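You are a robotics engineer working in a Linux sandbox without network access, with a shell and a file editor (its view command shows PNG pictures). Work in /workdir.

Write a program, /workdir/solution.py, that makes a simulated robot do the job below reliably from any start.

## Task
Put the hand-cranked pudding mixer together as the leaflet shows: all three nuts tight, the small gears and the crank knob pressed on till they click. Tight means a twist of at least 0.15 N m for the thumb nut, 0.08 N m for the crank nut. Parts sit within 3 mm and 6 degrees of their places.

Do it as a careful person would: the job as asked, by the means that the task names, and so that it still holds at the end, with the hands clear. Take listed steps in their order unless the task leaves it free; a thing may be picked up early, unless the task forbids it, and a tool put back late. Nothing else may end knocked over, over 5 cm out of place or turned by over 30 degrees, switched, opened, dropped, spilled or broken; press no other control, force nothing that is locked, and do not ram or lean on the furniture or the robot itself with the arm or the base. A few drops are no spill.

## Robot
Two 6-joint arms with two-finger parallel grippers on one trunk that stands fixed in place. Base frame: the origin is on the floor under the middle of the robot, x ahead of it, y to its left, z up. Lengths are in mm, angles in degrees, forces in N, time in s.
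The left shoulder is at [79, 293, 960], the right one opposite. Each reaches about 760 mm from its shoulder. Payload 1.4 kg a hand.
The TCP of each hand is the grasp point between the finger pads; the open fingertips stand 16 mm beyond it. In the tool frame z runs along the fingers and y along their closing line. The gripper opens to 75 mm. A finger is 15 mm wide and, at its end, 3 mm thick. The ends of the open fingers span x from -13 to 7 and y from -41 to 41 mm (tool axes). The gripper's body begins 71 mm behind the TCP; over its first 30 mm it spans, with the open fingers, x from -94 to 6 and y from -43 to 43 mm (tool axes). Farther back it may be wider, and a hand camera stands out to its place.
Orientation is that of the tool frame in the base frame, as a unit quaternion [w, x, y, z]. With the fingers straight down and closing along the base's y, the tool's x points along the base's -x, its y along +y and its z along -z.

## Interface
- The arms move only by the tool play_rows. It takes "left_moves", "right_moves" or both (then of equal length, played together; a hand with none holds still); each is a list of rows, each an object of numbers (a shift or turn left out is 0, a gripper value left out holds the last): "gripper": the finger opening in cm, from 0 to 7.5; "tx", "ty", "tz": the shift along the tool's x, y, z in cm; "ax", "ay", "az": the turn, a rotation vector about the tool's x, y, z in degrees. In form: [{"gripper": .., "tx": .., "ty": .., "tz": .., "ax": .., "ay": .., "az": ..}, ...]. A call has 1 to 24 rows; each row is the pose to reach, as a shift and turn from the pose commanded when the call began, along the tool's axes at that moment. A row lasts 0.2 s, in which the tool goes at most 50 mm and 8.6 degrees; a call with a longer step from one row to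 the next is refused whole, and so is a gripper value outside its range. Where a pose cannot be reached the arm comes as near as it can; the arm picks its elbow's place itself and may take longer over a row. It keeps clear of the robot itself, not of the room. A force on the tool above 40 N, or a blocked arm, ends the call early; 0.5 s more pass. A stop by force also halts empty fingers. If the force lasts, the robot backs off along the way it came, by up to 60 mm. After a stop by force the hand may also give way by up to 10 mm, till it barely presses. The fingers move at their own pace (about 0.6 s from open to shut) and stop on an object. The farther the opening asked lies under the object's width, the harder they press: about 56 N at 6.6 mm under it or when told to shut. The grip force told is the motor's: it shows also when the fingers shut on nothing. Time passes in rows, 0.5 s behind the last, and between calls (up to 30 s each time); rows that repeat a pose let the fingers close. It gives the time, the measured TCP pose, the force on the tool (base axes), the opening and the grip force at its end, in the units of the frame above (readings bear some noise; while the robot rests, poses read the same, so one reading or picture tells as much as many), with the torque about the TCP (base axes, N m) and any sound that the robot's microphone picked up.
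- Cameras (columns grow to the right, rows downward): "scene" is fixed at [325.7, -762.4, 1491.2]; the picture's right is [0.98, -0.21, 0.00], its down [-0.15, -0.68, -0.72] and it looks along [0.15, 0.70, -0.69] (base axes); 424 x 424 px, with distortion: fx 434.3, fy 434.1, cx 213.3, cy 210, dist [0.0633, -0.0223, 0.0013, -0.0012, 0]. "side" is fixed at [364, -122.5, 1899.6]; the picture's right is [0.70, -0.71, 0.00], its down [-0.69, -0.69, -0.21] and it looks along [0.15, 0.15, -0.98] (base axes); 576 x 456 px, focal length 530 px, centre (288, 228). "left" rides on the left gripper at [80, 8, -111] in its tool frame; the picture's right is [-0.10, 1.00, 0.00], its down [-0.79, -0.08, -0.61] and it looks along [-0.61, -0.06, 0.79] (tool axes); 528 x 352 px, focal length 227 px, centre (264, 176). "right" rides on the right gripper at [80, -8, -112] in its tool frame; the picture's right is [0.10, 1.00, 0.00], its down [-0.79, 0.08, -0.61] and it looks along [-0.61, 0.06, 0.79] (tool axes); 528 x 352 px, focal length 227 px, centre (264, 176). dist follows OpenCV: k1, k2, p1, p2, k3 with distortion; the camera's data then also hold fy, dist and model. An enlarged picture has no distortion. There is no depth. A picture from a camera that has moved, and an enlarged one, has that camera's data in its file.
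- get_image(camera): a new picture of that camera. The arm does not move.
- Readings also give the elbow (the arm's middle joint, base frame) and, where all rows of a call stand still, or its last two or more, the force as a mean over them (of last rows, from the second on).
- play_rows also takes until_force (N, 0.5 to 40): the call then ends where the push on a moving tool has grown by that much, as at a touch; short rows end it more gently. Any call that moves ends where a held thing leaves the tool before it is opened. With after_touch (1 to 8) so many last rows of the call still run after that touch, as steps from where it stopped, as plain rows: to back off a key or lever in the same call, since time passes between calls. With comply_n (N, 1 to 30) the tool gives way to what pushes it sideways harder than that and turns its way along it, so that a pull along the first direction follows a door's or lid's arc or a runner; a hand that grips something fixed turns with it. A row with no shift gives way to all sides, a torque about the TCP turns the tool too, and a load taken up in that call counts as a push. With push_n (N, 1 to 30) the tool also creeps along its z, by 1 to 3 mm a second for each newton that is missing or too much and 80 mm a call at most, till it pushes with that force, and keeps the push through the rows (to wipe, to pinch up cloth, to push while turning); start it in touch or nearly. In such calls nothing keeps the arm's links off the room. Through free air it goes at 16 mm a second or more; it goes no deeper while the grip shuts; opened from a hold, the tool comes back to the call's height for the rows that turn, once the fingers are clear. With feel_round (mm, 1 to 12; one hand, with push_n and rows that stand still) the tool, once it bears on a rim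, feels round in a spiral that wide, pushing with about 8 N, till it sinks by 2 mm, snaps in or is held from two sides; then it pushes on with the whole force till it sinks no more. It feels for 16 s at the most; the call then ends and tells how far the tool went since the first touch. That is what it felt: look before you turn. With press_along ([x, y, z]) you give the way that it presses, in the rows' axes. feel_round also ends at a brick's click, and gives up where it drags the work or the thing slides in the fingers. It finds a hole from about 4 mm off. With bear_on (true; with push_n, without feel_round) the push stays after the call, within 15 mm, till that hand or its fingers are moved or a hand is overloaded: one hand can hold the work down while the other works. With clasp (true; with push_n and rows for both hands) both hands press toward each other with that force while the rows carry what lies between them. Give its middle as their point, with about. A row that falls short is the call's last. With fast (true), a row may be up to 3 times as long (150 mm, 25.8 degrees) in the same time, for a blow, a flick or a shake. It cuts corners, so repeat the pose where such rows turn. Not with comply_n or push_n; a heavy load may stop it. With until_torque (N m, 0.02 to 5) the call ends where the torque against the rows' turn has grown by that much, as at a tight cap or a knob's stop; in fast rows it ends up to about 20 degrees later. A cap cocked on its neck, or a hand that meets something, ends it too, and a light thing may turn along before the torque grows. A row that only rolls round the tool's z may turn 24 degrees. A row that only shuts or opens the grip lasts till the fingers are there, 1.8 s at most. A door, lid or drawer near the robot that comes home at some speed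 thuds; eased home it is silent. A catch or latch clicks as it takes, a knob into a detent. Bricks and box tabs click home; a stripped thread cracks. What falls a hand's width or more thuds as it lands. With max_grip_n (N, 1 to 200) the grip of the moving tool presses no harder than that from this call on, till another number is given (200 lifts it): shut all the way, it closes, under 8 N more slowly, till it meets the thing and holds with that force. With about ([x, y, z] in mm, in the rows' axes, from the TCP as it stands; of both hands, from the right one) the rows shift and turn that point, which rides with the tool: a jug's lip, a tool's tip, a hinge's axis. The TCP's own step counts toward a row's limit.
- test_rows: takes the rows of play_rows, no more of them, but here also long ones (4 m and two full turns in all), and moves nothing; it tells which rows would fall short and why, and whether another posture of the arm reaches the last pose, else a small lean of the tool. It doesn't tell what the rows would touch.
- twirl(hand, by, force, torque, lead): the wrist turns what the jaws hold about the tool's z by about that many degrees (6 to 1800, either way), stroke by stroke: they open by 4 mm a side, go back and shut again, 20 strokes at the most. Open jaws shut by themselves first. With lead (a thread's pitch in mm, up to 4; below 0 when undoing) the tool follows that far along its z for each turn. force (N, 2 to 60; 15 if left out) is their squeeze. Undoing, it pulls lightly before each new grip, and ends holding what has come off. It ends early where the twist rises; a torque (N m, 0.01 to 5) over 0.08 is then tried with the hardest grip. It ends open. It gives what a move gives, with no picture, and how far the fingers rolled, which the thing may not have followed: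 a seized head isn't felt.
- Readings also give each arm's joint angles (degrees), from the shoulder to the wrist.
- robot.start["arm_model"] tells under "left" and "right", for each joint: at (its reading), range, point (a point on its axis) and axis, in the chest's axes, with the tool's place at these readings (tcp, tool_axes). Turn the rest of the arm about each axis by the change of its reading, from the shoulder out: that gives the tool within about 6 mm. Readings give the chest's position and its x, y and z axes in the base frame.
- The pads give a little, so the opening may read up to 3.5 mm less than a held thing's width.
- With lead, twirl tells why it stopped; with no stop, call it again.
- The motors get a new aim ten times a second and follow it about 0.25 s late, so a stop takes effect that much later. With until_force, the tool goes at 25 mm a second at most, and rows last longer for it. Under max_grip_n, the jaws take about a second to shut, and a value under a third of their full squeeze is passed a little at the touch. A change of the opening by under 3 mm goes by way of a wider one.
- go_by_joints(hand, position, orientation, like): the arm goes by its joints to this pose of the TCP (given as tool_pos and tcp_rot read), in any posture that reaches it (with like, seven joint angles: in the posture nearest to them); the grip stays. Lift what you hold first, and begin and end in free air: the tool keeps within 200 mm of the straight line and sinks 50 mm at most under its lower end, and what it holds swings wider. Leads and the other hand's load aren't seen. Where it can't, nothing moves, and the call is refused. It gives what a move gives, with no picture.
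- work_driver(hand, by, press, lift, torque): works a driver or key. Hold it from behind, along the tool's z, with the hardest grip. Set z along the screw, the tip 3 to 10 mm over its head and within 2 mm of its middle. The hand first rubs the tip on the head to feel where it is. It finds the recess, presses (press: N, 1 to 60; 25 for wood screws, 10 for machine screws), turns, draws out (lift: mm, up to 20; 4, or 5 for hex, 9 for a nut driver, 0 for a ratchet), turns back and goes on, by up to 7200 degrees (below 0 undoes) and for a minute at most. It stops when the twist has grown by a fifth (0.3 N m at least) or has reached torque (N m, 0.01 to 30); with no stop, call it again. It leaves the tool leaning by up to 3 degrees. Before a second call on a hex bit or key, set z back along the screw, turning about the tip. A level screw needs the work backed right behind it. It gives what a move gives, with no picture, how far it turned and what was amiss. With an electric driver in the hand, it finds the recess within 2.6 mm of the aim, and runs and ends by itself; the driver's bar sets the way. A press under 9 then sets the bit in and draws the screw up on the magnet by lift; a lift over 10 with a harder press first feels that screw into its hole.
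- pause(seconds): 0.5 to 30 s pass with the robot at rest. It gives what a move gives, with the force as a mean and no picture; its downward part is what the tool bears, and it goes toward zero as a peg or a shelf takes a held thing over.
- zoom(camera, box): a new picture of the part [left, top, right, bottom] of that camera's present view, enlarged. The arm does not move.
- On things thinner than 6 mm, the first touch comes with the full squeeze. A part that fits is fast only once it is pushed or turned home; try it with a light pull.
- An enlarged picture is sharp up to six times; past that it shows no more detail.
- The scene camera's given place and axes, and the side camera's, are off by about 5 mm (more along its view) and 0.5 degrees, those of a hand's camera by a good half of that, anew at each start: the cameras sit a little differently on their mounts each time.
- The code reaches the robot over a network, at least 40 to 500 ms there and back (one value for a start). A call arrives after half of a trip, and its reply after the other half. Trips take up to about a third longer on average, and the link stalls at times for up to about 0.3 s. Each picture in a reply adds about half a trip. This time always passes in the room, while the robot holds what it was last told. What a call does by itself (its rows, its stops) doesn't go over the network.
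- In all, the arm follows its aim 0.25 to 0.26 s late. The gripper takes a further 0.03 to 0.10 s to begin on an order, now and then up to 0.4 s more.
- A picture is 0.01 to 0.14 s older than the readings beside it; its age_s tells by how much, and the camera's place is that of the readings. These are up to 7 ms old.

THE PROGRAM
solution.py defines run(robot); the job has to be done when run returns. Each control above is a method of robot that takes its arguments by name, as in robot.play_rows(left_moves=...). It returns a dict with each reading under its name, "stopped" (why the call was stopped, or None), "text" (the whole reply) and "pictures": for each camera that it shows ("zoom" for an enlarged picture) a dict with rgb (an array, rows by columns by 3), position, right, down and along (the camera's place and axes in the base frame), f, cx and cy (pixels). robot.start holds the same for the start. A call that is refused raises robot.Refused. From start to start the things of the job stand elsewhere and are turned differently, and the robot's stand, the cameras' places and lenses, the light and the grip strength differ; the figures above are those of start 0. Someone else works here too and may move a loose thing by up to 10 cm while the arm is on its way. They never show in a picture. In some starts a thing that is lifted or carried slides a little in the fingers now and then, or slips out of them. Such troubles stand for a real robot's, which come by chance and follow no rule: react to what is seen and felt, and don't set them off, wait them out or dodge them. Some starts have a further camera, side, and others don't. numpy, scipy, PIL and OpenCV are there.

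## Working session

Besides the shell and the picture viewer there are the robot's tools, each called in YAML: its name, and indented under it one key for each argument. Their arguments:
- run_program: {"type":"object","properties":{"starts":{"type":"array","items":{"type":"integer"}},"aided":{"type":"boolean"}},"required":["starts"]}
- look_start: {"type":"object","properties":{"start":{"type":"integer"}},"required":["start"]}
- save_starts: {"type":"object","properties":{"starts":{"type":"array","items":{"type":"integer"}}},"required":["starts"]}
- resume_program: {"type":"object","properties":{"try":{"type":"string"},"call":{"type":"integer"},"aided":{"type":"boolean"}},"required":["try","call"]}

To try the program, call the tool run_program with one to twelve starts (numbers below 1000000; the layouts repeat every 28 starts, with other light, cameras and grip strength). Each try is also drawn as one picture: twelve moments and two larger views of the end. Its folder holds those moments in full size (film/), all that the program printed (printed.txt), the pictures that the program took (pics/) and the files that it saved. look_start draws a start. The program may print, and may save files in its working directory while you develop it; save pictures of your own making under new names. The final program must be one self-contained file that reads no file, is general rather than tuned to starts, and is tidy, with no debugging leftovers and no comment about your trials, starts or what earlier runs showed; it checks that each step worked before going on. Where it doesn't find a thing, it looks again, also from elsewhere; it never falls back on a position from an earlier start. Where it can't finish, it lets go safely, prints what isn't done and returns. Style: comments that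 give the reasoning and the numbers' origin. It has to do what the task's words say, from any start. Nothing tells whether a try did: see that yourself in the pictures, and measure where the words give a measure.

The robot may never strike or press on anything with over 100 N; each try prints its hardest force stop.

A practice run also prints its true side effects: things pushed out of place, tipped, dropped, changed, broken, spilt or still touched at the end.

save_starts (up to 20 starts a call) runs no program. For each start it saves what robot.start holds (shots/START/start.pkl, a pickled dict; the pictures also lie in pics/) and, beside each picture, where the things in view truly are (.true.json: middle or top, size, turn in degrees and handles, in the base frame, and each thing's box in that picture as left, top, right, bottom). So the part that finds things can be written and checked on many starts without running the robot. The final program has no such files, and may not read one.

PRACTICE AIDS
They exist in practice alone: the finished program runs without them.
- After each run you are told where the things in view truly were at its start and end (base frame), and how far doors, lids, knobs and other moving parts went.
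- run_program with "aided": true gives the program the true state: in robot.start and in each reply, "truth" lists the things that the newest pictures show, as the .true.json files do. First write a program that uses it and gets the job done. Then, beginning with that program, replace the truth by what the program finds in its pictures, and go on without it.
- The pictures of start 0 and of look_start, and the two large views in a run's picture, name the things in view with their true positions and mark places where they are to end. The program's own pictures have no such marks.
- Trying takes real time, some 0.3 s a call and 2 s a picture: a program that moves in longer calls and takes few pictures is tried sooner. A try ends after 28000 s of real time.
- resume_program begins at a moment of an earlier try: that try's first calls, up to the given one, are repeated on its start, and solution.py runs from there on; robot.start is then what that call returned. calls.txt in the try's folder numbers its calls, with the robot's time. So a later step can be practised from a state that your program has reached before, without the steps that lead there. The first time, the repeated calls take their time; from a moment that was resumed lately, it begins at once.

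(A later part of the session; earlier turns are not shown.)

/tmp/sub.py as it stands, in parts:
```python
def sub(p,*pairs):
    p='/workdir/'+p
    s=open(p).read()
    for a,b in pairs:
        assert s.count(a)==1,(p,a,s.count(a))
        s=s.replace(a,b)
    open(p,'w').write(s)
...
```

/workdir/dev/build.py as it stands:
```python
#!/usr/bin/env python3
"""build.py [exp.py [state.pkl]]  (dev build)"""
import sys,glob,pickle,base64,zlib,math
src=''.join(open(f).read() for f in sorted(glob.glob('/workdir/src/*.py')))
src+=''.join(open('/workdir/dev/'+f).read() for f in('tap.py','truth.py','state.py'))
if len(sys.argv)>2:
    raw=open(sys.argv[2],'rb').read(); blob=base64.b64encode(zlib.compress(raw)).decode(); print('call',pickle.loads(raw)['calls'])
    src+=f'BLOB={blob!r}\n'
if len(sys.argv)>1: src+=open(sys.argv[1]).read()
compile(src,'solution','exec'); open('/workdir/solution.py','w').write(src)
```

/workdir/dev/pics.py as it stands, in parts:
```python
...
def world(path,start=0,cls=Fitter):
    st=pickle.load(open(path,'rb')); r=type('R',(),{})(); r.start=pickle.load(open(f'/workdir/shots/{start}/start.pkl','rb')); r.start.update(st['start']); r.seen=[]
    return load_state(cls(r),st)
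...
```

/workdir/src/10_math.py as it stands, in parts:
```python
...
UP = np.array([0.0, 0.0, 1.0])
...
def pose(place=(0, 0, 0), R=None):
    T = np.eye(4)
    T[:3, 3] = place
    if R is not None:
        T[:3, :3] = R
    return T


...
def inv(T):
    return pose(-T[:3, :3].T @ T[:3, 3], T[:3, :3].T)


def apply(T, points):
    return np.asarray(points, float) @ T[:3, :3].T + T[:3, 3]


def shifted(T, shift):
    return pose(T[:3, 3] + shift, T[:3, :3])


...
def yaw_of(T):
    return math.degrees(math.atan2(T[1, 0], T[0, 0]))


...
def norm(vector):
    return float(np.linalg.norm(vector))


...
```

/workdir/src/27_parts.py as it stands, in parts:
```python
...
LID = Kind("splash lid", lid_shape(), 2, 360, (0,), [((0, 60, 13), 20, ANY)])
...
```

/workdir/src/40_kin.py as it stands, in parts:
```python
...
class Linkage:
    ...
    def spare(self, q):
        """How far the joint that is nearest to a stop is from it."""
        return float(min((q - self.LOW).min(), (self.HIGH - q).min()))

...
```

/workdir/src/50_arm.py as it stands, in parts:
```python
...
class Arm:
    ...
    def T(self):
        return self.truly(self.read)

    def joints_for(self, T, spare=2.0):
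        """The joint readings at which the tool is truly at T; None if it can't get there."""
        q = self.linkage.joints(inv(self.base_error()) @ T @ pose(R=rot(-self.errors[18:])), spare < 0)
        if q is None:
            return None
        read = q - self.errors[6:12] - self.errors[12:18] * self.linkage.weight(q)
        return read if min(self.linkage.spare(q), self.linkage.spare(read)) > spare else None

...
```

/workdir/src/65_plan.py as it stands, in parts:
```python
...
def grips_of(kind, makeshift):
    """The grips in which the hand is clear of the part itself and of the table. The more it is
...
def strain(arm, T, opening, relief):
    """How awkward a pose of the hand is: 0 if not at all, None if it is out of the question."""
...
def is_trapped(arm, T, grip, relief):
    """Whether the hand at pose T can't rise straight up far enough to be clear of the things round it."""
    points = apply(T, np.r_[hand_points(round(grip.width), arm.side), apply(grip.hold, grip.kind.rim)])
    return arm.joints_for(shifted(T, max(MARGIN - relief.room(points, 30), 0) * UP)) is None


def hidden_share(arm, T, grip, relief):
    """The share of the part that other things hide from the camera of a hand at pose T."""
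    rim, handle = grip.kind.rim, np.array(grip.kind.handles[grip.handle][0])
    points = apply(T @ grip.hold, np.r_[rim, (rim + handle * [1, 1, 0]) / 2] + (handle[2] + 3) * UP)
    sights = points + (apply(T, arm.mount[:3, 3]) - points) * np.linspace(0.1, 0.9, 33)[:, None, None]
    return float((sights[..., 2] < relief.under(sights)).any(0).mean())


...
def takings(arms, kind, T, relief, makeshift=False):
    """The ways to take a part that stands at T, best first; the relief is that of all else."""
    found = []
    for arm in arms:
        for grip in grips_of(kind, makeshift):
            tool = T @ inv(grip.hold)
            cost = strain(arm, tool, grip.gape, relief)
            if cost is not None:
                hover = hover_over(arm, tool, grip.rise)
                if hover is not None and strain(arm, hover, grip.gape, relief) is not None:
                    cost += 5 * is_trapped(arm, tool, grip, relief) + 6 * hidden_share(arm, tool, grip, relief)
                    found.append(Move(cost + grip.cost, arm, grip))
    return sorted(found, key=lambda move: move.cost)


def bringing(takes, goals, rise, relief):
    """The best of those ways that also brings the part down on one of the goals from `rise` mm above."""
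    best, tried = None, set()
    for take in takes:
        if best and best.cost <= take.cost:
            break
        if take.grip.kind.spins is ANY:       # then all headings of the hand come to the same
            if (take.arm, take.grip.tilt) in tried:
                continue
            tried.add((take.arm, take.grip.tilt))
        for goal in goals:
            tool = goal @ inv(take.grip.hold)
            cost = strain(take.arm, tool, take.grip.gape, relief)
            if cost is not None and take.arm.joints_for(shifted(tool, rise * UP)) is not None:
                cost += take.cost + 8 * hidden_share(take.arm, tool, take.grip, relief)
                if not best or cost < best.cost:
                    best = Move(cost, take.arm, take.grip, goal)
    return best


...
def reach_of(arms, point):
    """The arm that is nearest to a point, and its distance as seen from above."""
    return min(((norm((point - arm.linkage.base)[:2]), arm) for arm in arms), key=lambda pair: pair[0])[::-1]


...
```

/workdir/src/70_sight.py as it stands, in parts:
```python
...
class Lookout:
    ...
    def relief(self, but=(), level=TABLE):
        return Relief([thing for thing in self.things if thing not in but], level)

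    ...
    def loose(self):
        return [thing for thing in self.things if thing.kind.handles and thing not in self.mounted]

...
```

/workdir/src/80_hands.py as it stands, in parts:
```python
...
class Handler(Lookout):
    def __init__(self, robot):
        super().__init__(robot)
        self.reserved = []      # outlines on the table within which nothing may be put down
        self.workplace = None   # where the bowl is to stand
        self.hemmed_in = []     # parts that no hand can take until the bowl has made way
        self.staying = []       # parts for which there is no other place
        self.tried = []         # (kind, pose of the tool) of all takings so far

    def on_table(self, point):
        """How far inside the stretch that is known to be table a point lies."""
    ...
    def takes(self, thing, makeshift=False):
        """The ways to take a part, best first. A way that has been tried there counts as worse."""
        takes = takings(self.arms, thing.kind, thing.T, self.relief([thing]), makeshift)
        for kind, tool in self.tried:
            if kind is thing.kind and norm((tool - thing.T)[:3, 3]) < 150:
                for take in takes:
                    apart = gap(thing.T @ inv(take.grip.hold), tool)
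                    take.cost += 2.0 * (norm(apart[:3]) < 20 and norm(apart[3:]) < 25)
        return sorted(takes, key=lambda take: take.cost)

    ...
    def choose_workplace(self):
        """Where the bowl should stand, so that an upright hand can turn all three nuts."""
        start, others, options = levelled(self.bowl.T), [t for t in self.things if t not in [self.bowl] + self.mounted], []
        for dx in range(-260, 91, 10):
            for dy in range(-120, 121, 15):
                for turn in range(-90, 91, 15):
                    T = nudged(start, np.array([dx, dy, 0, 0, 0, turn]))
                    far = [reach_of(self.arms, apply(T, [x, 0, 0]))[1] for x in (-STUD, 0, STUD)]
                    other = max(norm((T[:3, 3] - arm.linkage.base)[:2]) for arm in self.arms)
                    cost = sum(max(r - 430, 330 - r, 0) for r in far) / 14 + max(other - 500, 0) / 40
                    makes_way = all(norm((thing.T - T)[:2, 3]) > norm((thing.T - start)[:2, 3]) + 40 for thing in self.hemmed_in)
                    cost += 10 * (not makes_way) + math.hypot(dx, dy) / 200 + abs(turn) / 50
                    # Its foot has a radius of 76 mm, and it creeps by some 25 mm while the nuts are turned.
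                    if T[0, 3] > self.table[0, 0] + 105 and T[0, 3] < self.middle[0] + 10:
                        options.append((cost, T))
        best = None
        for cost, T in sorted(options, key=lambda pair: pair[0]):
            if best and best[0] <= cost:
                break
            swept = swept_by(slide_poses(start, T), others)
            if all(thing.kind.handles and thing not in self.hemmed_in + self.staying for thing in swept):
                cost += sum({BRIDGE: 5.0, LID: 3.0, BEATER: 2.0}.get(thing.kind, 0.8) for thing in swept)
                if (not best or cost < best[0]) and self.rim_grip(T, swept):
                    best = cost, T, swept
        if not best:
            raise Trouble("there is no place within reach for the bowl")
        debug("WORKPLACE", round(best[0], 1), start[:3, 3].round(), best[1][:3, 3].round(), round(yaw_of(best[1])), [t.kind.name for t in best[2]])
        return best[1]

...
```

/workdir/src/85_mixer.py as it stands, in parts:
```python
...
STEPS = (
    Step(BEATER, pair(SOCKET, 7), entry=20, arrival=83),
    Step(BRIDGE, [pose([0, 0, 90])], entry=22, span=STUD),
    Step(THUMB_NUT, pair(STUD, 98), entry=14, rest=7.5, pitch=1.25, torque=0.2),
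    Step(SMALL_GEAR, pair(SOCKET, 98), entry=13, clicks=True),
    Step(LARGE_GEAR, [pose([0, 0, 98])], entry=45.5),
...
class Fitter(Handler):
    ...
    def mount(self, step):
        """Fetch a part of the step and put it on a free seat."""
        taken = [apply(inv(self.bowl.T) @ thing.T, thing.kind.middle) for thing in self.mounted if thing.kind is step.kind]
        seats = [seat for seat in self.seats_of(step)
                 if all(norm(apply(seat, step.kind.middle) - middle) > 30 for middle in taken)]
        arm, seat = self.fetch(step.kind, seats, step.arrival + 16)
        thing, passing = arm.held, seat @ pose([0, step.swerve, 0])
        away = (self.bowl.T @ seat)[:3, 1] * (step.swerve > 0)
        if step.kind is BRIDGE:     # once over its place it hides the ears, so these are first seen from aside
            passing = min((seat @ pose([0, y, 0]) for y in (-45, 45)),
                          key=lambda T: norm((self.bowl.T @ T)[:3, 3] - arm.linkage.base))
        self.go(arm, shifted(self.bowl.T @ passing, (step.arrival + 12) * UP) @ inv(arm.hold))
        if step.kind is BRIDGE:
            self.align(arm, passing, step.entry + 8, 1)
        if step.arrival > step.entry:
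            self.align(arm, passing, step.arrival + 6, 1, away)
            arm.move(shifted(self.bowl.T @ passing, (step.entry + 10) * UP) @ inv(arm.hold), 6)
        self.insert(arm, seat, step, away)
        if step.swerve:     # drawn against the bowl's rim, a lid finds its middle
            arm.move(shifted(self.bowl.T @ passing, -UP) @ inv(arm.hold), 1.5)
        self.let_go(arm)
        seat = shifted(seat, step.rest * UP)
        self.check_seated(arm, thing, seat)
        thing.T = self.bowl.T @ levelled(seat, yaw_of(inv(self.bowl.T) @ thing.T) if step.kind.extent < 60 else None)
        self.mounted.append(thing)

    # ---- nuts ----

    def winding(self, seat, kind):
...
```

```bash
cd /workdir; cat dev/dry.py dev/dry2.sh dev/x3.py dev/truth.py dev/state.py
```

```text
"""dry.py first last [seed]: the whole job without physics or pictures, to try the planning"""
exec(open('/workdir/dev/pics.py').read())
import traceback
LOG=[]
def debug(*a):
    if a and a[0] in('FETCH','ASIDE','WORKPLACE','WIND','TROUBLE','RIGHT','TURN'): LOG.append(' '.join(map(str,a)))
def dump(*a): pass
def on_trouble(*a): pass
def truth_near(*a): pass
def fake_play(s,aims,opening=None,after=0,**o):
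    for A in aims:
        q=s.linkage.joints(A)
        if q is None or s.linkage.spare(q)<-2: LOG.append(f'  UNREACHABLE aim {A[:3,3].round()} {traceback.extract_stack()[-3].name}/{traceback.extract_stack()[-2].name} {None if q is None else q.round()}'); break
    s.rows=getattr(s,'rows',0)+len(aims)
    if aims: s.aim=s.read=aims[-1]
    if opening is not None: s.opening=opening if opening else s.want-1
Arm.play=fake_play; Arm.rest=lambda s,seconds=0:None; Arm.close_up=lambda s,*a:None; Arm.picture=lambda s,*a:None; Arm.want=5
class Dry(Fitter):
    def look_at(s,*a,**k): return True
    def sight_mixer(s,*a,**k): return True
    def sight_held(s,*a,**k): return True
    def sight_both(s,*a,**k): return True
    def check_seated(s,*a,**k): return None
    def search(s,view,thing,*a,**k): return Fit(thing.T,1)
    def pick(s,thing,arm,grip): arm.want=grip.width; return super().pick(thing,arm,grip)
    def sight_offset(s,*a): pass
    def insert(s,arm,seat,step,away):
        if step.kind is CRANK: s.hook_on(arm,seat,step,0)
        s.align(arm,seat,step.entry+5,1,away); s.lower(arm,seat,step.rest)
    def square_crank(s): step=STEPS[8]; s.turn_crank(s.seats_of(step)[0],10); s.turn_crank(s.seats_of(step)[0],0)
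    def wind(s,nut,step):
        seat=min(step.seats,key=lambda seat:norm(s.offset(nut.T,seat)[:3])); arm,grip,first,last=s.winding(seat,nut.kind)
        if first-last<150 or grip.tilt: debug('WIND',arm.name,grip.tilt,round(first-last))
        s.go(arm,shifted(levelled(s.bowl.T@seat,first),(step.rest+20)*UP)@inv(grip.hold),grip.gape); nut.tight=True; nut.T=s.bowl.T@seat
def layout(n,seed=0):
    r=type('R',(),{})(); r.start=pickle.load(open(f'/workdir/shots/{n}/start.pkl','rb')); r.seen=[]
    L=Dry(r); seen={}
    for f in glob.glob(f'/workdir/shots/{n}/pics/*.true.json')+glob.glob(f'/workdir/runs/*_start{n}/pics/0*.true.json'):
        d=json.load(open(f))
        for t in d if isinstance(d,list) else d.get('things',[]):
            if t['name'] in NAMES and sum(k[0]==NAMES[t['name']].name for k in seen)<NAMES[t['name']].count and not any(k[0]==NAMES[t['name']].name and norm(np.subtract(k[1],t['centre']))<5 for k in seen): seen[NAMES[t['name']].name,tuple(t['centre'])]=t
    L.things=[true_thing(t) for t in seen.values()]; L.bowl=[t for t in L.things if t.kind is BOWL][0]; L.middle=L.bowl.T[:3,3].copy(); L.furthest=L.middle[0]+100
    rng=np.random.default_rng(seed*100+n)
    front={1:301,3:251,6:347,9:245,12:352,13:316,14:303,2:244,5:247,8:249,11:347}.get(n,min(apply(t.T,t.kind.rim)[:,0].min() for t in L.things)-8); mid={4:-230}.get(n,L.middle[1]); L.table=np.array([[front,mid-580],[max(apply(t.T,t.kind.middle)[0] for t in L.things),mid+580]])
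    def drop(th,near,rad):
        rel=Relief([t for t in L.things if t is not th])
        for _ in range(3000):
            p=np.array([*(near[:2]+rng.uniform(-rad,rad,2)),0]); p[2]=rel.under(p); T=upright(p,rng.uniform(0,360))
            if p[2]<TABLE+5 and front+20<p[0]<L.middle[0]+150 and rel.under(apply(T,th.kind.points),10).max()<p[2]+.5: th.T=T; return True
    for k in L.missing():
        if k.handles:
            while k in L.missing(): th=Thing(k,np.eye(4)); drop(th,L.middle+[-100,0,0],250); L.things.append(th)
    if seed:
        for i in rng.permutation(len(L.loose()))[:5]: th=L.loose()[i]; drop(th,th.T[:3,3],80)
    for a in L.arms: a.reply={a.name+'_grip_force':0}
    L.busy=L.arms[0]
    for a in L.arms: L.park(a)
    return L
if __name__=='__main__':
  for n in range(int(sys.argv[1]),int(sys.argv[2])+1):
    LOG.clear(); t0=time.time(); L=layout(n,int(sys.argv[3]) if len(sys.argv)>3 else 0); res='ok'
    try:
        for step in STEPS:
            for k in range(3):
                try: L.do(step); break
                except Trouble as e:
                    LOG.append('TROUBLE '+str(e)+' in '+'/'.join(f.name for f in traceback.extract_tb(e.__traceback__)[2:]))
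                    if k==2: raise
                    L.free_hand(); L.find_mixer()
                    if L.workplace is not None and not L.at_workplace(): L.workplace=None
        for a in L.arms: L.park(a)
    except Trouble as e: res='FAIL '+str(e)+' in '+'/'.join(f.name for f in traceback.extract_tb(e.__traceback__)[2:])
    print(n,res,'asides',sum(l.startswith('ASIDE') for l in LOG),'rows',sum(getattr(a,'rows',0) for a in L.arms),round(time.time()-t0),'s',flush=True)
    for l in LOG:
        if l.startswith(('  UNR','WIND','TROUBLE','WORK')) or res!='ok' and l in LOG[-3:] or os.environ.get('V'): print('    ',l)
#!/bin/bash
cd /workdir
OMP_NUM_THREADS=1 timeout 560 python3 dev/dry.py 0 9 $1 > /tmp/d0.txt 2>&1 &
OMP_NUM_THREADS=1 timeout 560 python3 dev/dry.py 10 19 $1 > /tmp/d1.txt 2>&1; wait; cat /tmp/d0.txt /tmp/d1.txt | awk '/^[0-9]+ ok/{printf "%s:%s ", $1,$4; next}{print "\n" $0}' | grep -v '^$' | cut -c1-200
def trials(L,arm,seat,step,away):
    def rise():
        clear = step.entry + 7 - L.offset(arm.T @ arm.hold, seat)[2]
        arm.play(arm.line(shifted(arm.aim, (clear + arm.read[2, 3] - arm.aim[2, 3]) * UP), 4))
    def tipped(way, slide, aside=0.0, tip=10.0):
        return seat @ pose(slide * heading(way) + aside * heading(way + 90), rot(tip * heading(way + 90)))
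    def tool(T, above):
        return shifted(L.bowl.T @ T, (step.entry + above) * UP) @ inv(arm.hold)
    def see(tag,way):
        F=arm.force; b=L.bowl.T; rd=inv(L.bowl.T@seat@pose(R=rot([0,0,way])))@arm.T@arm.hold@pose(R=rot([0,0,way]))
        L.sight_both(arm)
        R=L.bowl.T@seat@pose(R=rot([0,0,way])); o=inv(R)@arm.T@arm.hold@pose(R=rot([0,0,way]))
        debug('PH',tag,'seen',gap(o,np.eye(4)).round(1),'read',gap(rd,np.eye(4))[:3].round(1),'F',(F@R[:3,:3]).round(0),'bowl',((L.bowl.T-b)[:3,3]@R[:3,:3]).round(1)[:2],truth_near(L,CRANK,seat))
        return o[2,3]
    inward=apply(inv(L.bowl.T@seat),arm.linkage.base); ang=math.degrees(math.atan2(inward[1],inward[0]))
    ways=sorted(range(0,360,60),key=lambda w:abs(wrap(w-ang)))
    debug('INWARD',round(ang),ways,arm.name,arm.grip.tilt,round(yaw_of(seat)),'hand',round(yaw_of(inv(L.bowl.T@seat)@arm.T)))
    for way in ways*2:
        tip=6 if way==0 else 10
        try:
            L.align(arm, tipped(way, 3.5,0,tip), step.entry + 5, 1, -(L.bowl.T @ seat)[:3, :3] @ heading(way))
            debug('TRY way',way,'rel',round(wrap(way-ang)))
            arm.play([arm.aim_for(tool(tipped(way, 3.5,0,tip), above)) for above in (3, 1, -1, -2.5, -2.5)]); see('down ',way)
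            arm.play([arm.aim_for(tool(tipped(way, 3.5 - 10.5 * k / 12, 1.2 * heading(90 * k)[1],tip), -2.5 - k / 6)) for k in range(1, 13)]); see('back ',way)
            arm.play([arm.aim_for(tool(tipped(way, -7, 0, tip - tip * k / 7), -4.5 - k / 3)) for k in range(1, 8)]); see('level',way)
            arm.play([arm.aim_for(tool(tipped(way, k-7, 0, 0), -7)) for k in range(1, 8)]); z=see('home ',way)
            debug('RESULT',round(wrap(way-ang)),z<6.5)
        except Trouble as e:
            debug('TROUBLE',e); rise(); L.find_mixer(); L.go(arm,tool(seat,25))
        rise()
    raise SystemError
def run(robot):
    robot=Tap(robot); L=Fitter(robot); L.learn_arms(); from_truth(L); L.must_search=False
    L.table=np.array([[min(apply(t.T,t.kind.rim)[:,0].min() for t in L.things)-8,L.middle[1]-560],[760,L.middle[1]+560]])
    try:
        for step in (STEPS[1],STEPS[4]): L.persist(step)
        L.insert=lambda *a: trials(L,*a)
        L.persist(STEPS[6])
    except (Trouble,SystemError) as e: debug('END',e)
NAMES={'mixer bowl':BOWL,'wire beater':BEATER,'gear bridge':BRIDGE,'large gear':LARGE_GEAR,'gear cover':COVER,'crank arm':CRANK,'splash lid':LID,'small gear':SMALL_GEAR,'thumb nut':THUMB_NUT,'crank nut':CRANK_NUT,'crank knob':KNOB,'grey lid tray':TRAY,'grey gear tray':TRAY}
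def true_thing(t,off=(0,0,0)):
    k=NAMES[t['name']]; c={CRANK:[22,0,0],LID:[0,64,0]}.get(k,[0,0,0])
    return Thing(k,upright([*(np.array(t['centre'])+off)[:2],t['foot_top_z'][0]],t['yaw'])@pose(-np.array(c,float)))
import base64, zlib
KINDS={k.name:k for k in PARTS+(BOWL,TRAY,TUBE)}
def dump(L,tag):
    th=L.things
    d=dict(things=[(t.kind.name,t.T,None,t.tight) for t in th],mounted=[th.index(t) for t in L.mounted],
        start={k:L.robot.start0[k] for k in('arm_model','chest position')},busy=L.arms.index(L.busy),tried=[(k.name,T) for k,T in L.tried],
        arms=[dict({k:getattr(a,k) for k in('errors','aim','lag','tries','mount','told_mount','hold','read','opening')},held=th.index(a.held) if a.held in th else None,
                   grip=a.grip and dict(vars(a.grip),kind=a.grip.kind.name)) for a in L.arms],
        attrs={k:v for k,v in vars(L).items() if isinstance(v,(int,float,bool,np.ndarray,np.floating))})
    n=len(L.robot.log)-1+L.robot.before
    d['calls']=n; pickle.dump(d,open(f'state_{tag}.pkl','wb')); debug('== STATE',tag,'call',n,'t',round(time.time()-T0))
def load_state(L,d,live=False):
    L.things=[]
    for n,T,home,tight in d['things']:
        t=Thing(KINDS[n],pose(T[:3,3],Rotation.from_matrix(T[:3,:3]).as_matrix())); t.tight=tight; L.things.append(t)
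    L.mounted=[L.things[i] for i in d['mounted']]; L.busy=L.arms[d['busy']]; L.tried=[(KINDS[n],T) for n,T in d['tried']]
    L.bowl=[t for t in L.things if t.kind is BOWL][0]; vars(L).update(d['attrs'])
    for a,s in zip(L.arms,d['arms']):
        vars(a).update({k:v for k,v in s.items() if not(live and k in('read','opening'))}); a.held=None if s['held'] is None else L.things[s['held']]; a.told_mounts=[a.told_mount]
        if s['grip']: a.grip=Grip.__new__(Grip); vars(a.grip).update(s['grip'],kind=KINDS[s['grip']['kind']])
    return L
def restore(cls,robot,blob):
    d=pickle.loads(zlib.decompress(base64.b64decode(blob)))
    st=dict(robot._r.pause(seconds=0.5)); st.update(d['start'])
    st['pictures']={n:robot._r.get_image(camera=n)['pictures'][n] for n in('left','right')}
    robot.start=robot.start0=st; robot.before=d['calls']+3
    return load_state(cls(robot),d,True)
def truth_near(L,kind,seat):
    T=L.robot.seen; b=[t for t in T if t['name']=='mixer bowl']
    if not b: return None
    b=b[0]
    yaw=b['yaw']+np.clip(wrap(yaw_of(L.bowl.T)-b['yaw'],180),-.5,.5)+180*(abs(wrap(yaw_of(L.bowl.T)-b['yaw']))>90)
    B=inv(upright(np.array(b['centre'])-[0,0,56],yaw))
    c=[(gap(B@shifted(true_thing(t).T,(t['centre'][2]-t['size'][2]/2-t['foot_top_z'][0])*UP),seat),t) for t in T if NAMES.get(t['name']) is kind]
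    if not c: return None
    g,t=min(c,key=lambda p:norm(p[0][:3]))
    return f"{g[:3].round(1)} y{round(g[5])} t{t['tilt']}"+(f" BOWLTILT {b['tilt']}" if b['tilt'] else '')
T0=time.time(); NT=[0]
def on_trouble(L):
    NT[0]+=1; dump(L,f'trouble{NT[0]}')
    debug('   truth:','; '.join(f"{t['name']} {t['centre']} y{t['yaw']} t{t['tilt']}" for t in L.robot.seen if t['name'] in NAMES and (t['tilt']>4 or NAMES[t['name']] in L.missing() or t['name']=='mixer bowl' or any(a.held and a.held.kind is NAMES[t['name']] for a in L.arms))))
def surveyed(L):
    dump(L,'surveyed')
    tr=[t for t in L.robot.every.values() if t['name'] in NAMES]; b=[t for t in tr if t['name']=='mixer bowl']
    if b:
        off=L.bowl.T[:3,3]+56*UP-b[0]['centre']; tr=[true_thing(t,off) for t in tr]; out=[]
        for t in L.things:
            e=min([(round(norm((t.T-x.T)[:2,3])),round(wrap(yaw_of(t.T)-yaw_of(x.T),t.kind.period or 1e-6)*(t.kind.period>20))) for x in tr if x.kind is t.kind]+[(999,0)])
            if t.kind is not TUBE and (e[0]>4 or abs(e[1])>4): out.append(f'{t.kind.name} {e}')
        debug('SURVEY off:',out,'missing',[k.name for k in L.missing()])
def final_truth(L):
    if not L.robot.truth: return
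    L.robot.get_image(camera='scene')
    for t in L.mounted: debug('FINAL',t.kind.name,truth_near(L,t.kind,inv(L.bowl.T)@t.T))
def from_truth(L):
    """skip the survey"""
    L.robot.get_image(camera='scene')
    tr=[t for t in L.robot.every.values() if t['name'] in NAMES]; b=[t for t in tr if t['name']=='mixer bowl'][0]
    off=L.bowl.T[:3,3]+56*UP-b['centre']
    for t in tr[::-1]:
        th=true_thing(t,off)
        if sum(x.kind is th.kind for x in L.things)<th.kind.count and not any(overlap(th,x) for x in L.things): L.things.append(th)
    for k in L.missing():
        if k.handles: debug('NOT IN TRUTH',k.name); k.count=sum(x.kind is k for x in L.things)
```

```bash
cd /workdir; cp -r src /tmp/src_bak6; cat dev/pics.py; ls runs/038_start35/*.pkl; sed -n 692,700p runs/038_start35/debug.txt | cut -c1-400
```

```text
exec(open('/workdir/dev/orb.py').read())
KK={k.name:k for k in PARTS+(BOWL,TRAY,TUBE)}
def load(path):
    d=json.load(open(path+'.json')); d['rgb']=np.array(Image.open(path+'.png').convert('RGB')); return View(d)
exec(open('/workdir/dev/tap.py').read().split('def debug')[0]); exec(open('/workdir/dev/truth.py').read()); exec(open('/workdir/dev/state.py').read())
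def world(path,start=0,cls=Fitter):
    st=pickle.load(open(path,'rb')); r=type('R',(),{})(); r.start=pickle.load(open(f'/workdir/shots/{start}/start.pkl','rb')); r.start.update(st['start']); r.seen=[]
    return load_state(cls(r),st)
def view_of(a,path,opening):
    v=load(path); a.read=v.told@inv(a.told_mount); a.opening=opening; v.T=a.T@a.mount; v.cover=a.cover(); return v
def debug(*a): print(*a)
def pics_upto(d,calls):
    fs=[f[:-5] for f in sorted(glob.glob(d+'/pics/*.json'),key=lambda f:int(f.split('/')[-1].split('_')[0])) if '.true' not in f and '/000_' not in f]
    ns=[int(l.split()[0]) for l in open(d+'/calls.txt') if l.split() and l.split()[-1] in('get_image','zoom')]
    ns=ns[len(ns)-len(fs):]
    return [f for f,k in zip(fs,ns) if k<=calls]
def at_state(run,tag,n=2,back=0):
    d=f'/workdir/runs/{run}'; L=world(f'{d}/state_{tag}.pkl'); fs=pics_upto(d,pickle.load(open(f'{d}/state_{tag}.pkl','rb'))['calls'])
    a=L.busy; fs=fs[len(fs)-n-back:len(fs)-back]
    return L,a,[view_of(a,f,a.opening) for f in fs]
def overlay(L,a,v,up=1,gain=1,extra=()):
    items=[(L.mixer(),L.bowl.T)]+([(a.held.shape,v.T@inv(a.mount)@a.hold)] if a.held else [])+list(extra)
    v=copy.copy(v); v.cover=v.cover[:1]
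    return draw(v,items,up,gain=gain)
runs/038_start35/state_beater0.pkl
runs/038_start35/state_beater1.pkl
runs/038_start35/state_bridge0.pkl
runs/038_start35/state_cover0.pkl
runs/038_start35/state_crankarm0.pkl
runs/038_start35/state_crankknob0.pkl
runs/038_start35/state_cranknut0.pkl
runs/038_start35/state_cranknut1t.pkl
runs/038_start35/state_largegear0.pkl
runs/038_start35/state_smallgear0.pkl
runs/038_start35/state_smallgear1.pkl
runs/038_start35/state_splashlid0.pkl
runs/038_start35/state_surveyed.pkl
runs/038_start35/state_thumbnut0.pkl
runs/038_start35/state_thumbnut1.pkl
runs/038_start35/state_thumbnut1t.pkl
runs/038_start35/state_thumbnut2t.pkl
runs/038_start35/state_trouble1.pkl
runs/038_start35/state_trouble2.pkl
runs/038_start35/state_trouble3.pkl
runs/038_start35/state_trouble4.pkl
runs/038_start35/state_trouble5.pkl
runs/038_start35/state_trouble6.pkl
runs/038_start35/state_trouble7.pkl
runs/038_start35/state_trouble8.pkl
runs/038_start35/state_trouble9.pkl
look splash lid 0.83 [ 0.2  -0.04  0.21 -0.07  0.04 -0.04]
shut [-0.32 -0.06 -0.93 -0.14 -0.07 -0.16] 18.2 53.0
held 0.77 [-0.58  0.09  0.59  0.01 -0.06 -0.13] 18.2
held 0.69 [ 0.28 -0.06 -0.18  0.04  0.08 -0.1 ] 18.2
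mixer 0 0.47 [-0.83 -0.43  3.02 -0.68  0.66 -0.2 ] 720.7 True
align [-0.08 -0.01 -3.87  0.55 -0.83  0.29] [-1.31 -1.62  1.21 -0.34 -0.08  0.06]
   >> 1126 play_rows right hand out of reach, approached as far as the arm can: row 1 (row 1: the arm can't take that pose from this posture; short by 4.0 mm and 0.0 degrees)
TROUBLE the right arm was stopped: a row fell short
== STATE trouble5 call 1126 t 3299
```

```bash
cd /workdir; cat > /tmp/t1.py <<'EOF'
exec(open('/workdir/dev/pics.py').read())
L=world('/workdir/runs/038_start35/state_splashlid0.pkl')
step=STEPS[9]
print(L.bowl.T[:3,3],yaw_of(L.bowl.T))
things=[t for t in L.loose() if t.kind is LID]; rel=L.relief(things)
def mm(q): return 516.2*(math.cos(math.radians(19-13.76)/2)-math.cos(math.radians(q[2]-13.76)/2))
for seat in step.seats:
  goal=L.bowl.T@seat; out=[]
  for arm in L.arms:
    for g in grips_of(LID,False):
        tool=goal@inv(g.hold); c=strain(arm,tool,g.gape,rel); q=arm.joints_for(shifted(tool,53*UP))
        if c is not None and q is not None:
            h=8*hidden_share(arm,tool,g,rel)
            out.append((round(c+g.cost+h,1),arm.name,g.tilt,round(c,1),round(h,1),'mm',round(mm(q)),q.round()))
  print(apply(goal,[0,60,0]))
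  for o in sorted(out,key=lambda o:o[0])[:22]: print(*o)
EOF
OMP_NUM_THREADS=1 timeout 200 python3 /tmp/t1.py; sed -n 1120,1128p runs/038_start35/calls.txt
```

```text
[463.5  -11.06 720.24] 87.12977959095548
[403.17  -8.76 804.47]
2.3 right 10 1.4 0.0 mm 54 [ 42.  42.  67.  62.  98. -46.]
2.5 left 0 1.6 0.9 mm 32 [-48.  49.  55.  75.  91.  77.]
2.5 right 0 1.6 0.9 mm 45 [ 46.  45.  62.  71.  91. -72.]
2.6 right 0 2.6 0.0 mm 26 [ 44.  52.  51.  76.  91. -44.]
2.6 right 0 1.6 1.0 mm 55 [ 46.  42.  68.  68.  91. -87.]
2.7 left 0 1.7 1.0 mm 43 [-48.  46.  61.  73.  91.  92.]
3.0 left 0 1.9 1.1 mm 54 [-48.  43.  67.  70.  91. 107.]
3.0 right 0 1.7 1.2 mm 66 [  46.   39.   73.   66.   91. -102.]
3.0 right 20 1.4 0.0 mm 90 [ 39.  33.  83.  46. 102. -32.]
3.1 left 20 1.5 0.0 mm 65 [-40.  39.  72.  56.  75.  52.]
3.1 right 20 1.4 0.0 mm 83 [ 39.  34.  80.  50. 106. -48.]
3.2 left 20 1.2 0.3 mm 81 [-43.  35.  79.  46.  94.  -8.]
3.3 left 20 1.3 0.3 mm 78 [-43.  36.  78.  48.  99. -23.]
3.3 right 20 1.3 0.3 mm 91 [42. 32. 83. 45. 81. 27.]
3.3 right 20 1.3 0.3 mm 95 [41. 32. 85. 42. 86. 12.]
3.4 left 20 1.4 0.3 mm 72 [-44.  37.  75.  52. 104. -38.]
3.4 right 20 1.4 0.3 mm 84 [42. 34. 80. 49. 77. 42.]
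3.4 right 10 2.6 0.0 mm 54 [ 41.  42.  67.  60.  96. -32.]
3.5 left 0 2.7 0.8 mm 22 [-47.  53.  48.  79.  91.  62.]
3.5 left 10 2.7 0.0 mm 39 [-44.  47.  59.  68.  83.  50.]
3.5 left 20 1.5 0.3 mm 63 [-44.  39.  71.  57. 107. -53.]
3.5 left 20 1.5 0.3 mm 53 [-44.  42.  66.  64. 110. -69.]
[523.02 -14.77 804.99]
4.7 right 38 1.6 0.0 mm 1 [ 24.  67.  23.  79. 128. -76.]
5.9 left 38 2.7 0.0 mm 7 [-28.  62.  33.  66.  57.  61.]
6.4 right 30 3.9 0.0 mm 14 [ 27.  57.  41.  64. 117. -57.]
6.5 right 45 2.8 0.0 mm 8 [ 22.  63.  35.  71. 135. -78.]
6.6 right 20 0.1 4.8 mm 7 [32. 61. 33. 65. 84. 18.]
7.0 right 50 2.8 0.0 mm 13 [ 20.  61.  40.  67. 141. -78.]
7.2 right 30 3.8 0.9 mm 32 [ 28.  50.  55.  50. 111. -41.]
7.7 left 45 3.9 0.0 mm 21 [-26.  56.  47.  55.  50.  61.]
7.7 right 20 1.4 4.7 mm 1 [33. 65. 24. 72. 79. 33.]
7.7 right 20 2.5 3.6 mm 9 [ 31.  60.  35.  63.  95. -11.]
8.4 right 53 4.0 0.0 mm 15 [ 20.  61.  42.  66. 144. -79.]
8.7 right 56 4.0 0.0 mm 18 [ 19.  60.  44.  64. 147. -80.]
9.1 right 20 1.2 6.2 mm 9 [32. 59. 36. 62. 89.  4.]
10.0 left 30 3.6 3.9 mm 34 [-35.  50.  56.  43.  92.  -0.]
11.0 right 30 3.9 4.6 mm 1 [37. 67. 22. 78. 63. 66.]
11.1 right 30 2.5 6.1 mm 49 [34. 45. 64. 40. 80. 18.]
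11.3 left 30 3.7 5.1 mm 31 [-36.  51.  54.  46. 100. -14.]
11.7 left 30 2.6 6.6 mm 6 [-38.  62.  32.  65. 114. -45.]
12.4 right 30 3.8 6.1 mm 21 [36. 54. 47. 58. 67. 49.]
12.5 right 30 3.6 6.3 mm 54 [32. 44. 67. 37. 88.  4.]
12.8 left 30 3.7 6.6 mm 21 [-37.  55.  47.  52. 107. -29.]
13.1 right 30 3.8 6.8 mm 38 [35. 48. 58. 47. 73. 33.]
1120 2007.9 s play_rows
1121 2009.7 s play_rows
1122 2011.2 s play_rows
1123 2013.1 s play_rows
1124 2013.4 s get_image
1125 2013.8 s zoom
1126 2015.2 s play_rows
1127 2016.4 s pause
1128 2017.6 s play_rows
```

```bash
cd /workdir; cat > /tmp/e.py <<'EOF'
exec(open('/tmp/sub.py').read())
sub('src/40_kin.py',('''        """How far the joint that is nearest to a stop is from it."""
        return float(min((q - self.LOW).min(), (self.HIGH - q).min()))''','''        """How many degrees the joint that is nearest to a stop is from it. The last degrees of the
        elbow add next to no reach, so there 1.5 mm of reach count as one."""
        reach = (self.UPPER + self.FORE) * (1 - math.cos(math.radians(q[2] - self.BEND) / 2))
        return float(min((q - self.LOW).min(), (self.HIGH - q).min(), reach / 1.5))'''))
sub('src/65_plan.py',('''                if hover is not None and strain(arm, hover, grip.gape, relief) is not None:
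                    cost += 5 * is_trapped(arm, tool, grip, relief) + 6 * hidden_share(arm, tool, grip, relief)
''','''                waiting = None if hover is None else strain(arm, hover, grip.gape, relief)
                if waiting is not None:
                    cost = max(cost, waiting) + 5 * is_trapped(arm, tool, grip, relief) + 6 * hidden_share(arm, tool, grip, relief)
'''),('''            if cost is not None and take.arm.joints_for(shifted(tool, rise * UP)) is not None:
                cost += take.cost + 8 * hidden_share(take.arm, tool, take.grip, relief)
''','''            above = None if cost is None else take.arm.joints_for(shifted(tool, rise * UP))
            if above is not None:
                # A part may come to lie 2 degrees askew in the fingers, which takes 8 mm more reach.
                cost += take.cost + max(0, 10 - take.arm.linkage.spare(above)) / 1.5
                cost += 8 * hidden_share(take.arm, tool, take.grip, relief)
'''))
sub('src/80_hands.py',('''                    other = max(norm((T[:3, 3] - arm.linkage.base)[:2]) for arm in self.arms)
                    cost = sum(max(r - 430, 330 - r, 0) for r in far) / 14 + max(other - 500, 0) / 40
''','''                    lids = max(reach_of(self.arms, apply(T, [0, y, 0]))[1] for y in (-60, 60))
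                    other = max(norm((T[:3, 3] - arm.linkage.base)[:2]) for arm in self.arms)
                    cost = sum(max(r - 430, 330 - r, 0) for r in far) / 14 + max(other - 500, 0) / 40 + max(lids - 480, 0) / 30
'''),('''        self.tried = []         # (kind, pose of the tool) of all takings so far
''','''        self.tried = []         # (kind, pose of the tool) of all takings so far
        self.failed = []        # (arm, tilt) of the grips in which the part that is due did not go on
'''),('''        """The ways to take a part, best first. A way that has been tried there counts as worse."""
        takes = takings(self.arms, thing.kind, thing.T, self.relief([thing]), makeshift)
''','''        """The ways to take a part, best first. A way that has been tried counts as worse."""
        takes = takings(self.arms, thing.kind, thing.T, self.relief([thing]), makeshift)
        for take in takes:
            take.cost += 1.5 * self.failed.count((take.arm, take.grip.tilt))
'''))
sub('src/85_mixer.py',('''        thing, passing = arm.held, seat @ pose([0, step.swerve, 0])
''','''        self.failed.append((arm, arm.grip.tilt))        # until the part is on
        thing, passing = arm.held, seat @ pose([0, step.swerve, 0])
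'''),('''        self.mounted.append(thing)

''','''        self.mounted.append(thing)
        self.failed = []

'''))
EOF
python3 /tmp/e.py; python3 dev/build.py; time dev/dry2.sh 0
```

```text
0:9 
     WORKPLACE 16.3 [646.  94. 720.] [496. 169. 720.] -107 ['small gear', 'small gear', 'crank nut', 'crank knob']
     WIND left 10 220
     WIND left 10 220
     WIND left 10 220
1:2 
     WORKPLACE 2.2 [583.  82. 720.] [413.  67. 720.] 75 ['cover']
2:4 
     WORKPLACE 2.3 [549.  99. 720.] [409.  54. 720.] -90 ['small gear', 'crank knob']
3:4 
     WORKPLACE 3.2 [560.  86. 720.] [410.  56. 720.] -92 ['large gear', 'crank nut', 'crank knob']
4:2 
     WORKPLACE 3.2 [ 455. -184.  720.] [ 405. -169.  720.] -48 []
     TROUBLE no hand can take the crank nut in mount/fetch/set_aside/ways_to_take
     WORKPLACE 3.6 [ 405. -169.  721.] [ 435. -199.  721.] -63 []
5:4 
     WORKPLACE 4.5 [540. 208. 720.] [420. 133. 720.] -120 ['large gear', 'small gear']
6:5 
     WORKPLACE 9.5 [606.   5. 720.] [456.  65. 720.] -106 ['large gear', 'small gear']
     WIND left 10 220
7:8 
     WORKPLACE 12.7 [635.  46. 720.] [455.  61. 720.] -94 ['beater', 'small gear', 'thumb nut', 'crank nut', 'crank knob']
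     WIND right 10 220
     WIND left 10 200
8:5 
     WORKPLACE 2.9 [548.  44. 720.] [408.  74. 720.] -105 ['crank nut', 'crank knob']
9:3 
     WORKPLACE 3.7 [548. 144. 720.] [368.  84. 720.] -90 ['large gear', 'crank arm', 'small gear']
10:1 
     WORKPLACE 1.8 [548. 144. 720.] [388.  24. 720.] -90 ['cover']
11:4 
     WORKPLACE 9.7 [602.  29. 720.] [462. 134. 720.] -127 ['large gear', 'crank knob']
     WIND left 10 220
     WIND left 10 220
12:5 
     WORKPLACE 13.8 [641.  50. 720.] [461.  20. 720.] -89 ['beater', 'cover', 'small gear', 'crank knob']
     WIND left 20 140
13:3 
     WORKPLACE 5.0 [580.   7. 720.] [430.  37. 720.] -94 ['large gear', 'crank knob']
     WIND left 10 220
14:6 
     WORKPLACE 8.9 [609. 151. 720.] [409.  61. 720.] -106 ['beater', 'large gear', 'splash lid', 'small gear', 'crank knob']
15:2 
     WORKPLACE 1.6 [553.  47. 720.] [403.  47. 720.] -89 ['cover']
16:5 
     WORKPLACE 3.4 [584.  59. 720.] [404. -46. 720.] -86 ['large gear', 'small gear', 'thumb nut']
17:2 
     WORKPLACE 2.3 [548.  44. 720.] [408.  59. 720.] -90 ['large gear', 'crank nut']
18:5 
     WORKPLACE 4.3 [598. 194. 720.] [418.  74. 720.] -105 ['cover', 'crank arm', 'crank nut']
19:3 
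     WORKPLACE 4.7 [595. 201. 720.] [405. 141. 720.] -120 ['large gear', 'small gear']
real	3m35.710s
user	6m45.907s
sys	0m7.039s
```

```bash
cd /workdir; for s in 28 32 34 35 37 42 44; do echo == $s; awk '/^FETCH crank arm/{p=1} /^FETCH crank nut/{p=0} p' runs/038_start$s/debug.txt | grep -E "^(FETCH|HOOK|  at|STUCK|ON|TROUBLE|align|bearer)" | sed 's/  */ /g' | cut -c1-170 | head -48; done
```

```text
== 28
FETCH crank arm [381. -22. 719.] left 0 1.0 0.4
align [ 0.49 0.93 3.06 0.76 -0.47 0.32] [-3.3 -0.74 -5.2 -0.49 1.31 0.27]
align [-1.21 -0.4 -2.06 0.84 1.66 -0.35] [-3.31 -0.64 -5.78 -0.33 1.41 0.09]
align [-1.24 1.18 -1.07 0.08 0.12 -0.23] [-3.45 -0.58 -6.18 -0.32 1.45 -0.02]
HOOK 120 0
 at [ 0.94 1.01 1.77 -1.18 -0.45 0.65] F [ 4.1 -2. 0.3] true [1.7 0.2 0. ] y0 t1
 at [ 0.01 -0.43 0.92 -0.57 -0.53 0.42] F [-3.3 1.4 4. ] true [ 0.8 -0.4 0. ] y-1 t1
ON crank arm 0
== 32
FETCH crank arm [ 386. -481. 724.] right 0 0.7 0.4
align [ 1. -1.32 -0.12 0.03 1.99 4.56] [ 0.86 -1.28 -4.31 -0.86 -0.01 -0.44]
align [-0.57 -0.18 -0.88 1.04 1.47 -1.1 ] [ 0.55 -0.73 -4.43 -0.69 0.17 -0.09]
align [-1.45 0.81 -0.94 0.45 -0.02 0.95] [ 0.03 -0.89 -4.81 -0.62 0.24 -0.02]
HOOK 240 0
 at [-1.36 -0.65 10.4 0.75 0.61 0.58] F [ 1.8 0.2 13.1] true [ 0.5 0.1 10. ] y0 t1
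STUCK 0 [0. 0.] [-1.36 -0.65]
align [-1.32 1.65 -2.73 -0.28 0.19 0.18] [ 0.14 -1.16 -5.23 -0.8 0.23 -0.18]
HOOK 300 0
 at [ 0.4 0.01 0.97 -0.29 -0.77 -0.29] F [ 3.5 1.3 -1. ] true [1.9 0.7 1. ] y-1 t2
 at [ 0.05 -0.01 0.25 0.59 0.37 -0.21] F [-1.9 0.1 5.1] true [ 0.9 -0.1 0. ] y-1 t1
ON crank arm 1
== 34
FETCH crank arm [415. 262. 725.] left 0 0.6 0.2
align [ 0.53 0.81 -0.89 0.1 0.61 -0.36] [ 1.43 1.49 -5.83 0.7 -0.23 0.09]
align [-2.82 -2.15 -1.28 0.96 -0.13 0.28] [ 0.47 1.04 -7.78 0.62 -0.08 0.04]
align [ 0.7 -0.43 0.55 -0.44 -0.28 0.19] [ 0.12 1.27 -7.93 0.75 -0.03 0.14]
HOOK 240 0
 at [-0.38 -1. 9.23 0.34 0.64 -0.39] F [ 2.8 -3.3 9.7] true [-0.8 -0.8 9. ] y-1 t1
STUCK 0 [0. 0.] [-0.38 -1. ]
align [ 0.59 1.78 -2.99 -0.14 -0.03 0.02] [-0.36 0.97 -8.71 0.62 0.11 0.03]
HOOK 300 0
 at [-0.91 0.12 1.33 1.42 0.59 -0.24] F [ 4.2 -3.8 -0.2] true [-1.2 0.5 1. ] y0 t1
 at [-0.08 -0.46 -0.16 -0.38 -0.06 -0.12] F [ 3.8 -3.7 5.1] true [-1.3 0.1 0. ] y0 t1
ON crank arm 1
== 35
FETCH crank arm [ 599. -318. 724.] right 20 2.4 0.6
align [-0.45 4.64 -1.1 0.99 0.71 1.07] [ 0.17 -0.47 -2.87 0.03 -0.02 -0.39]
align [ 0.19 -1.57 -1.79 0.01 -0.14 0.23] [-0.28 -0.4 -4.31 -0.03 0.02 0.05]
align [ 0.12 0.45 0.76 -0.06 -0.11 0.15] [-0.42 -0.29 -4.32 -0.01 -0.07 0.18]
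HOOK 300 20
 at [-0.21 -0.24 0.28 0.1 0.48 -0.24] F [4.1 2.6 0. ] true [-2.1 1.7 -0. ] y0 t1
 at [ 0.16 -0.08 0.06 -0.13 -0.03 -0.19] F [2.8 1.9 6.4] true [-1.9 2. -0. ] y0 t1
ON crank arm 0
== 37
FETCH crank arm [277. 79. 720.] left 0 3.6 0.4
align [ 0.56 0.46 1.03 0.58 0.02 -0.16] [-1.29 -1.29 -3.07 0.3 -0.22 -0.11]
align [ 1.68 2.5 -1.33 -0.56 0.33 -0.68] [-0.35 -0.94 -3.67 0.36 -0.16 -0.28]
align [-0.34 0.91 -0.27 -0.34 0.23 -0.44] [ 0.07 -1.02 -3.52 0.28 -0.13 -0.47]
HOOK 120 0
 at [ 0.32 0.79 9.5 -1.07 -0.14 -0.41] F [ 1.3 -1.9 11.9] true [ 2.4 -0.2 9. ] y0 t0
STUCK 0 [0. 0.] [0.32 0.79]
align [-0.36 0.3 -2.94 -0.26 -0.1 -0.54] [ 0.44 -1.03 -4.23 0.33 -0.31 -0.42]
HOOK 60 0
 at [ 2.01 0.58 9.57 -0.64 -0.2 0.01] F [ 1.3 -3.3 8.6] true [4.3 0.5 9. ] y0 t1
STUCK 1 [-0.25 -0.5 ] [2.01 0.58]
align [-0.1 3.33 -2.17 -0.65 0.72 -0.35] [ 0.28 -1.25 -4.49 0.2 -0.1 -0.44]
HOOK 120 0
 at [ 1.1 -1.1 9.49 -1.05 0.03 -0.32] F [ 2. -1.9 9.3] true [ 2.8 -1.1 9. ] y0 t0
STUCK 2 [-0.75 0. ] [ 1.1 -1.1]
align [-1.1 0.33 -0.61 -0.74 0.1 -0.49] [ 0.16 -1.32 -4.59 0.18 -0.27 -0.37]
HOOK 60 0
 at [ 2.48 0.18 10.03 -0.33 -0.96 -0.03] F [ 2.3 -3.5 6.6] true [ 4.3 0.5 10. ] y0 t1
STUCK 3 [-0.5 1. ] [2.48 0.18]
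align [-0.48 2.93 -2.14 -0.42 0.75 -0.71] [ 0.1 -1.42 -4.71 0.18 -0.08 -0.5 ]
HOOK 120 0
 at [ 1.88 -1.32 9.83 -0.91 -0.28 -0.24] F [ 1.5 -3.1 8.2] true [ 4.1 -1.7 9. ] y0 t1
STUCK 4 [-0.5 -1.25] [ 1.88 -1.32]
align [-0.59 0.74 -1.07 0.27 2.95 -0.19] [ 0.75 -1.42 -4.32 0.19 -0.36 -0.38]
HOOK 60 0
 at [ 2.31 0.81 8.47 0.08 0.38 -0.47] F [ 2.3 -3.4 8.3] true [ 5.3 1.3 10. ] y-1 t2
STUCK 5 [-1.75 0.25] [2.31 0.81]
align [-0.34 2.57 -1.13 -1.64 -2.93 -1.19] [ 0.45 -1.47 -4.9 0.07 -0.21 -0.46]
HOOK 120 0
 at [ 3.56 -0.24 9.62 -0.27 -0.85 -0.55] F [-3.2 1.4 5. ] true [ 6. -0.9 10. ] y0 t1
STUCK 6 [0.25 1.5 ] [ 3.56 -0.24]
align [ 1. -0.89 -1.42 -0.64 0.8 0.18] [ 1.07 -1.09 -4.36 0.13 -0.34 -0.29]
HOOK 60 0
 at [ 3.17 1. 9.57 -1.92 -1.13 -2.25] F [ 1.3 -3.8 8.5] true [ 5.2 1.6 10. ] y-9 t1
STUCK 7 [-0.5 -1.5] [3.17 1. ]
align [ 0.1 3.84 0.78 1.21 -0.68 -3.8 ] [ 1.07 -1.5 -4.13 0.01 -0.34 -0.37]
HOOK 120 0
 at [ 2.35 1.74 10.29 1.66 -0.77 -2.3 ] F [-2.1 0.6 8.9] true [3.3 2.2 9. ] y-3 t1
STUCK 8 [-1.25 1.5 ] [2.35 1.74]
TROUBLE the crank arm does not go on
TROUBLE there is no place to put the crank arm
== 42
FETCH crank arm [333. 101. 721.] left 0 1.1 0.3
align [ 1.08 0.98 -1.86 -0.98 0.27 0.15] [-2.34 0.57 0.57 0.2 0.28 0.2 ]
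align [-0.94 -2.16 -0.39 0.09 -0.84 -0.36] [-2.1 0.39 -0.29 0.14 0.43 0.18]
align [ 0.39 0.94 -1.38 -0.1 0.28 0.17] [-2.18 0.69 -0.49 0.21 0.54 0.31]
HOOK 60 0
 at [ 1.44 -0.03 9.39 1.59 -1.63 0.43] F [ 3.1 -2. 9.7] true [ 1.3 1.3 10. ] y0 t2
STUCK 0 [0. 0.] [ 1.44 -0.03]
align [ 0.69 1.16 -1.17 -0.23 -0.24 -0.42] [-1.98 0.59 -1.03 0.13 0.54 0.1 ]
HOOK 120 0
 at [-0.16 -1.17 0.06 -0.55 0.47 0.5 ] F [ 3.9 -1.4 -0.1] true [0.6 0.1 0. ] y0 t1
 at [-0.21 -0.25 -0.52 0.16 -0.19 0.22] F [-4.9 2.1 1.3] true [0.7 1.3 0. ] y0 t1
ON crank arm 1
== 44
FETCH crank arm [418. 263. 726.] left 0 0.3 0.2
align [ 0.58 0.55 -1.44 0.54 -1.57 0.23] [ 1.02 0.1 -3.15 0.18 0.19 -0.3 ]
align [-0.34 -0.7 1.7 0.04 0.27 -0.34] [ 0.09 -0.37 -2.85 0.18 0.44 -0.46]
align [ 0.45 1.29 -0.39 0.05 0.5 0.14] [-0.05 -0.41 -2.64 0.15 0.52 -0.34]
HOOK 240 0
 at [ 0.01 1.14 9.89 -0.48 -0.54 -0.46] F [ 2.2 -2.5 10.2] true [-0.1 1.2 10. ] y0 t0
STUCK 0 [0. 0.] [0.01 1.14]
align [ 1.76 0.07 1.54 0.25 -0.24 0.28] [-0.18 -0.18 -2.36 0.22 0.32 -0.17]
HOOK 180 0
 at [ 1.65 -0.6 9.74 -0.42 -0.37 -0.45] F [-0.6 -1.4 9.3] true [ 1. -0.7 10. ] y0 t0
STUCK 1 [ 0. -0.5] [ 1.65 -0.6 ]
align [-0.26 1.21 -1.61 -0.1 0.64 -0.04] [-0.88 -0.33 -2.62 0.19 0.42 -0.23]
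HOOK 240 0
 at [ 0.2 1.21 9.79 -0.4 -0.53 -0.49] F [ 1.6 -2.9 12.3] true [-0.1 1.2 10. ] y0 t0
STUCK 2 [-0.75 0. ] [0.2 1.21]
align [ 1.1 0.4 -0.38 0.25 -0.34 0.15] [-0.65 -0.57 -2.36 0.25 0.32 -0.16]
HOOK 180 0
 at [ 2.07 -1.32 9.82 -0.55 -0.2 -0.56] F [ 3.1 -3.7 9.9] true [ 2. -0.7 10. ] y0 t1
STUCK 3 [-0.25 -1.25] [ 2.07 -1.32]
align [ 0.58 1.4 -1.91 -0.32 0.76 -0.04] [-0.83 -0.58 -2.51 0.18 0.42 -0.27]
HOOK 240 0
 at [-0.42 0.2 1.62 -0.15 -0.11 -0.78] F [ 3. -2.5 -0.6] true [-1. 0.2 2. ] y0 t1
 at [ 0.13 -0.8 -0.02 -0.45 0.13 -0.54] F [ 2.4 -2.9 5.3] true [-0.6 -1. -0. ] y0 t1
ON crank arm 4
```

```bash
cd /workdir; grep -hE "^(INWARD|TRY|PH|RESULT)" runs/037_start3/debug.txt | sed 's/  */ /g' | cut -c1-170 | head -40
```

```text
(no output)
```

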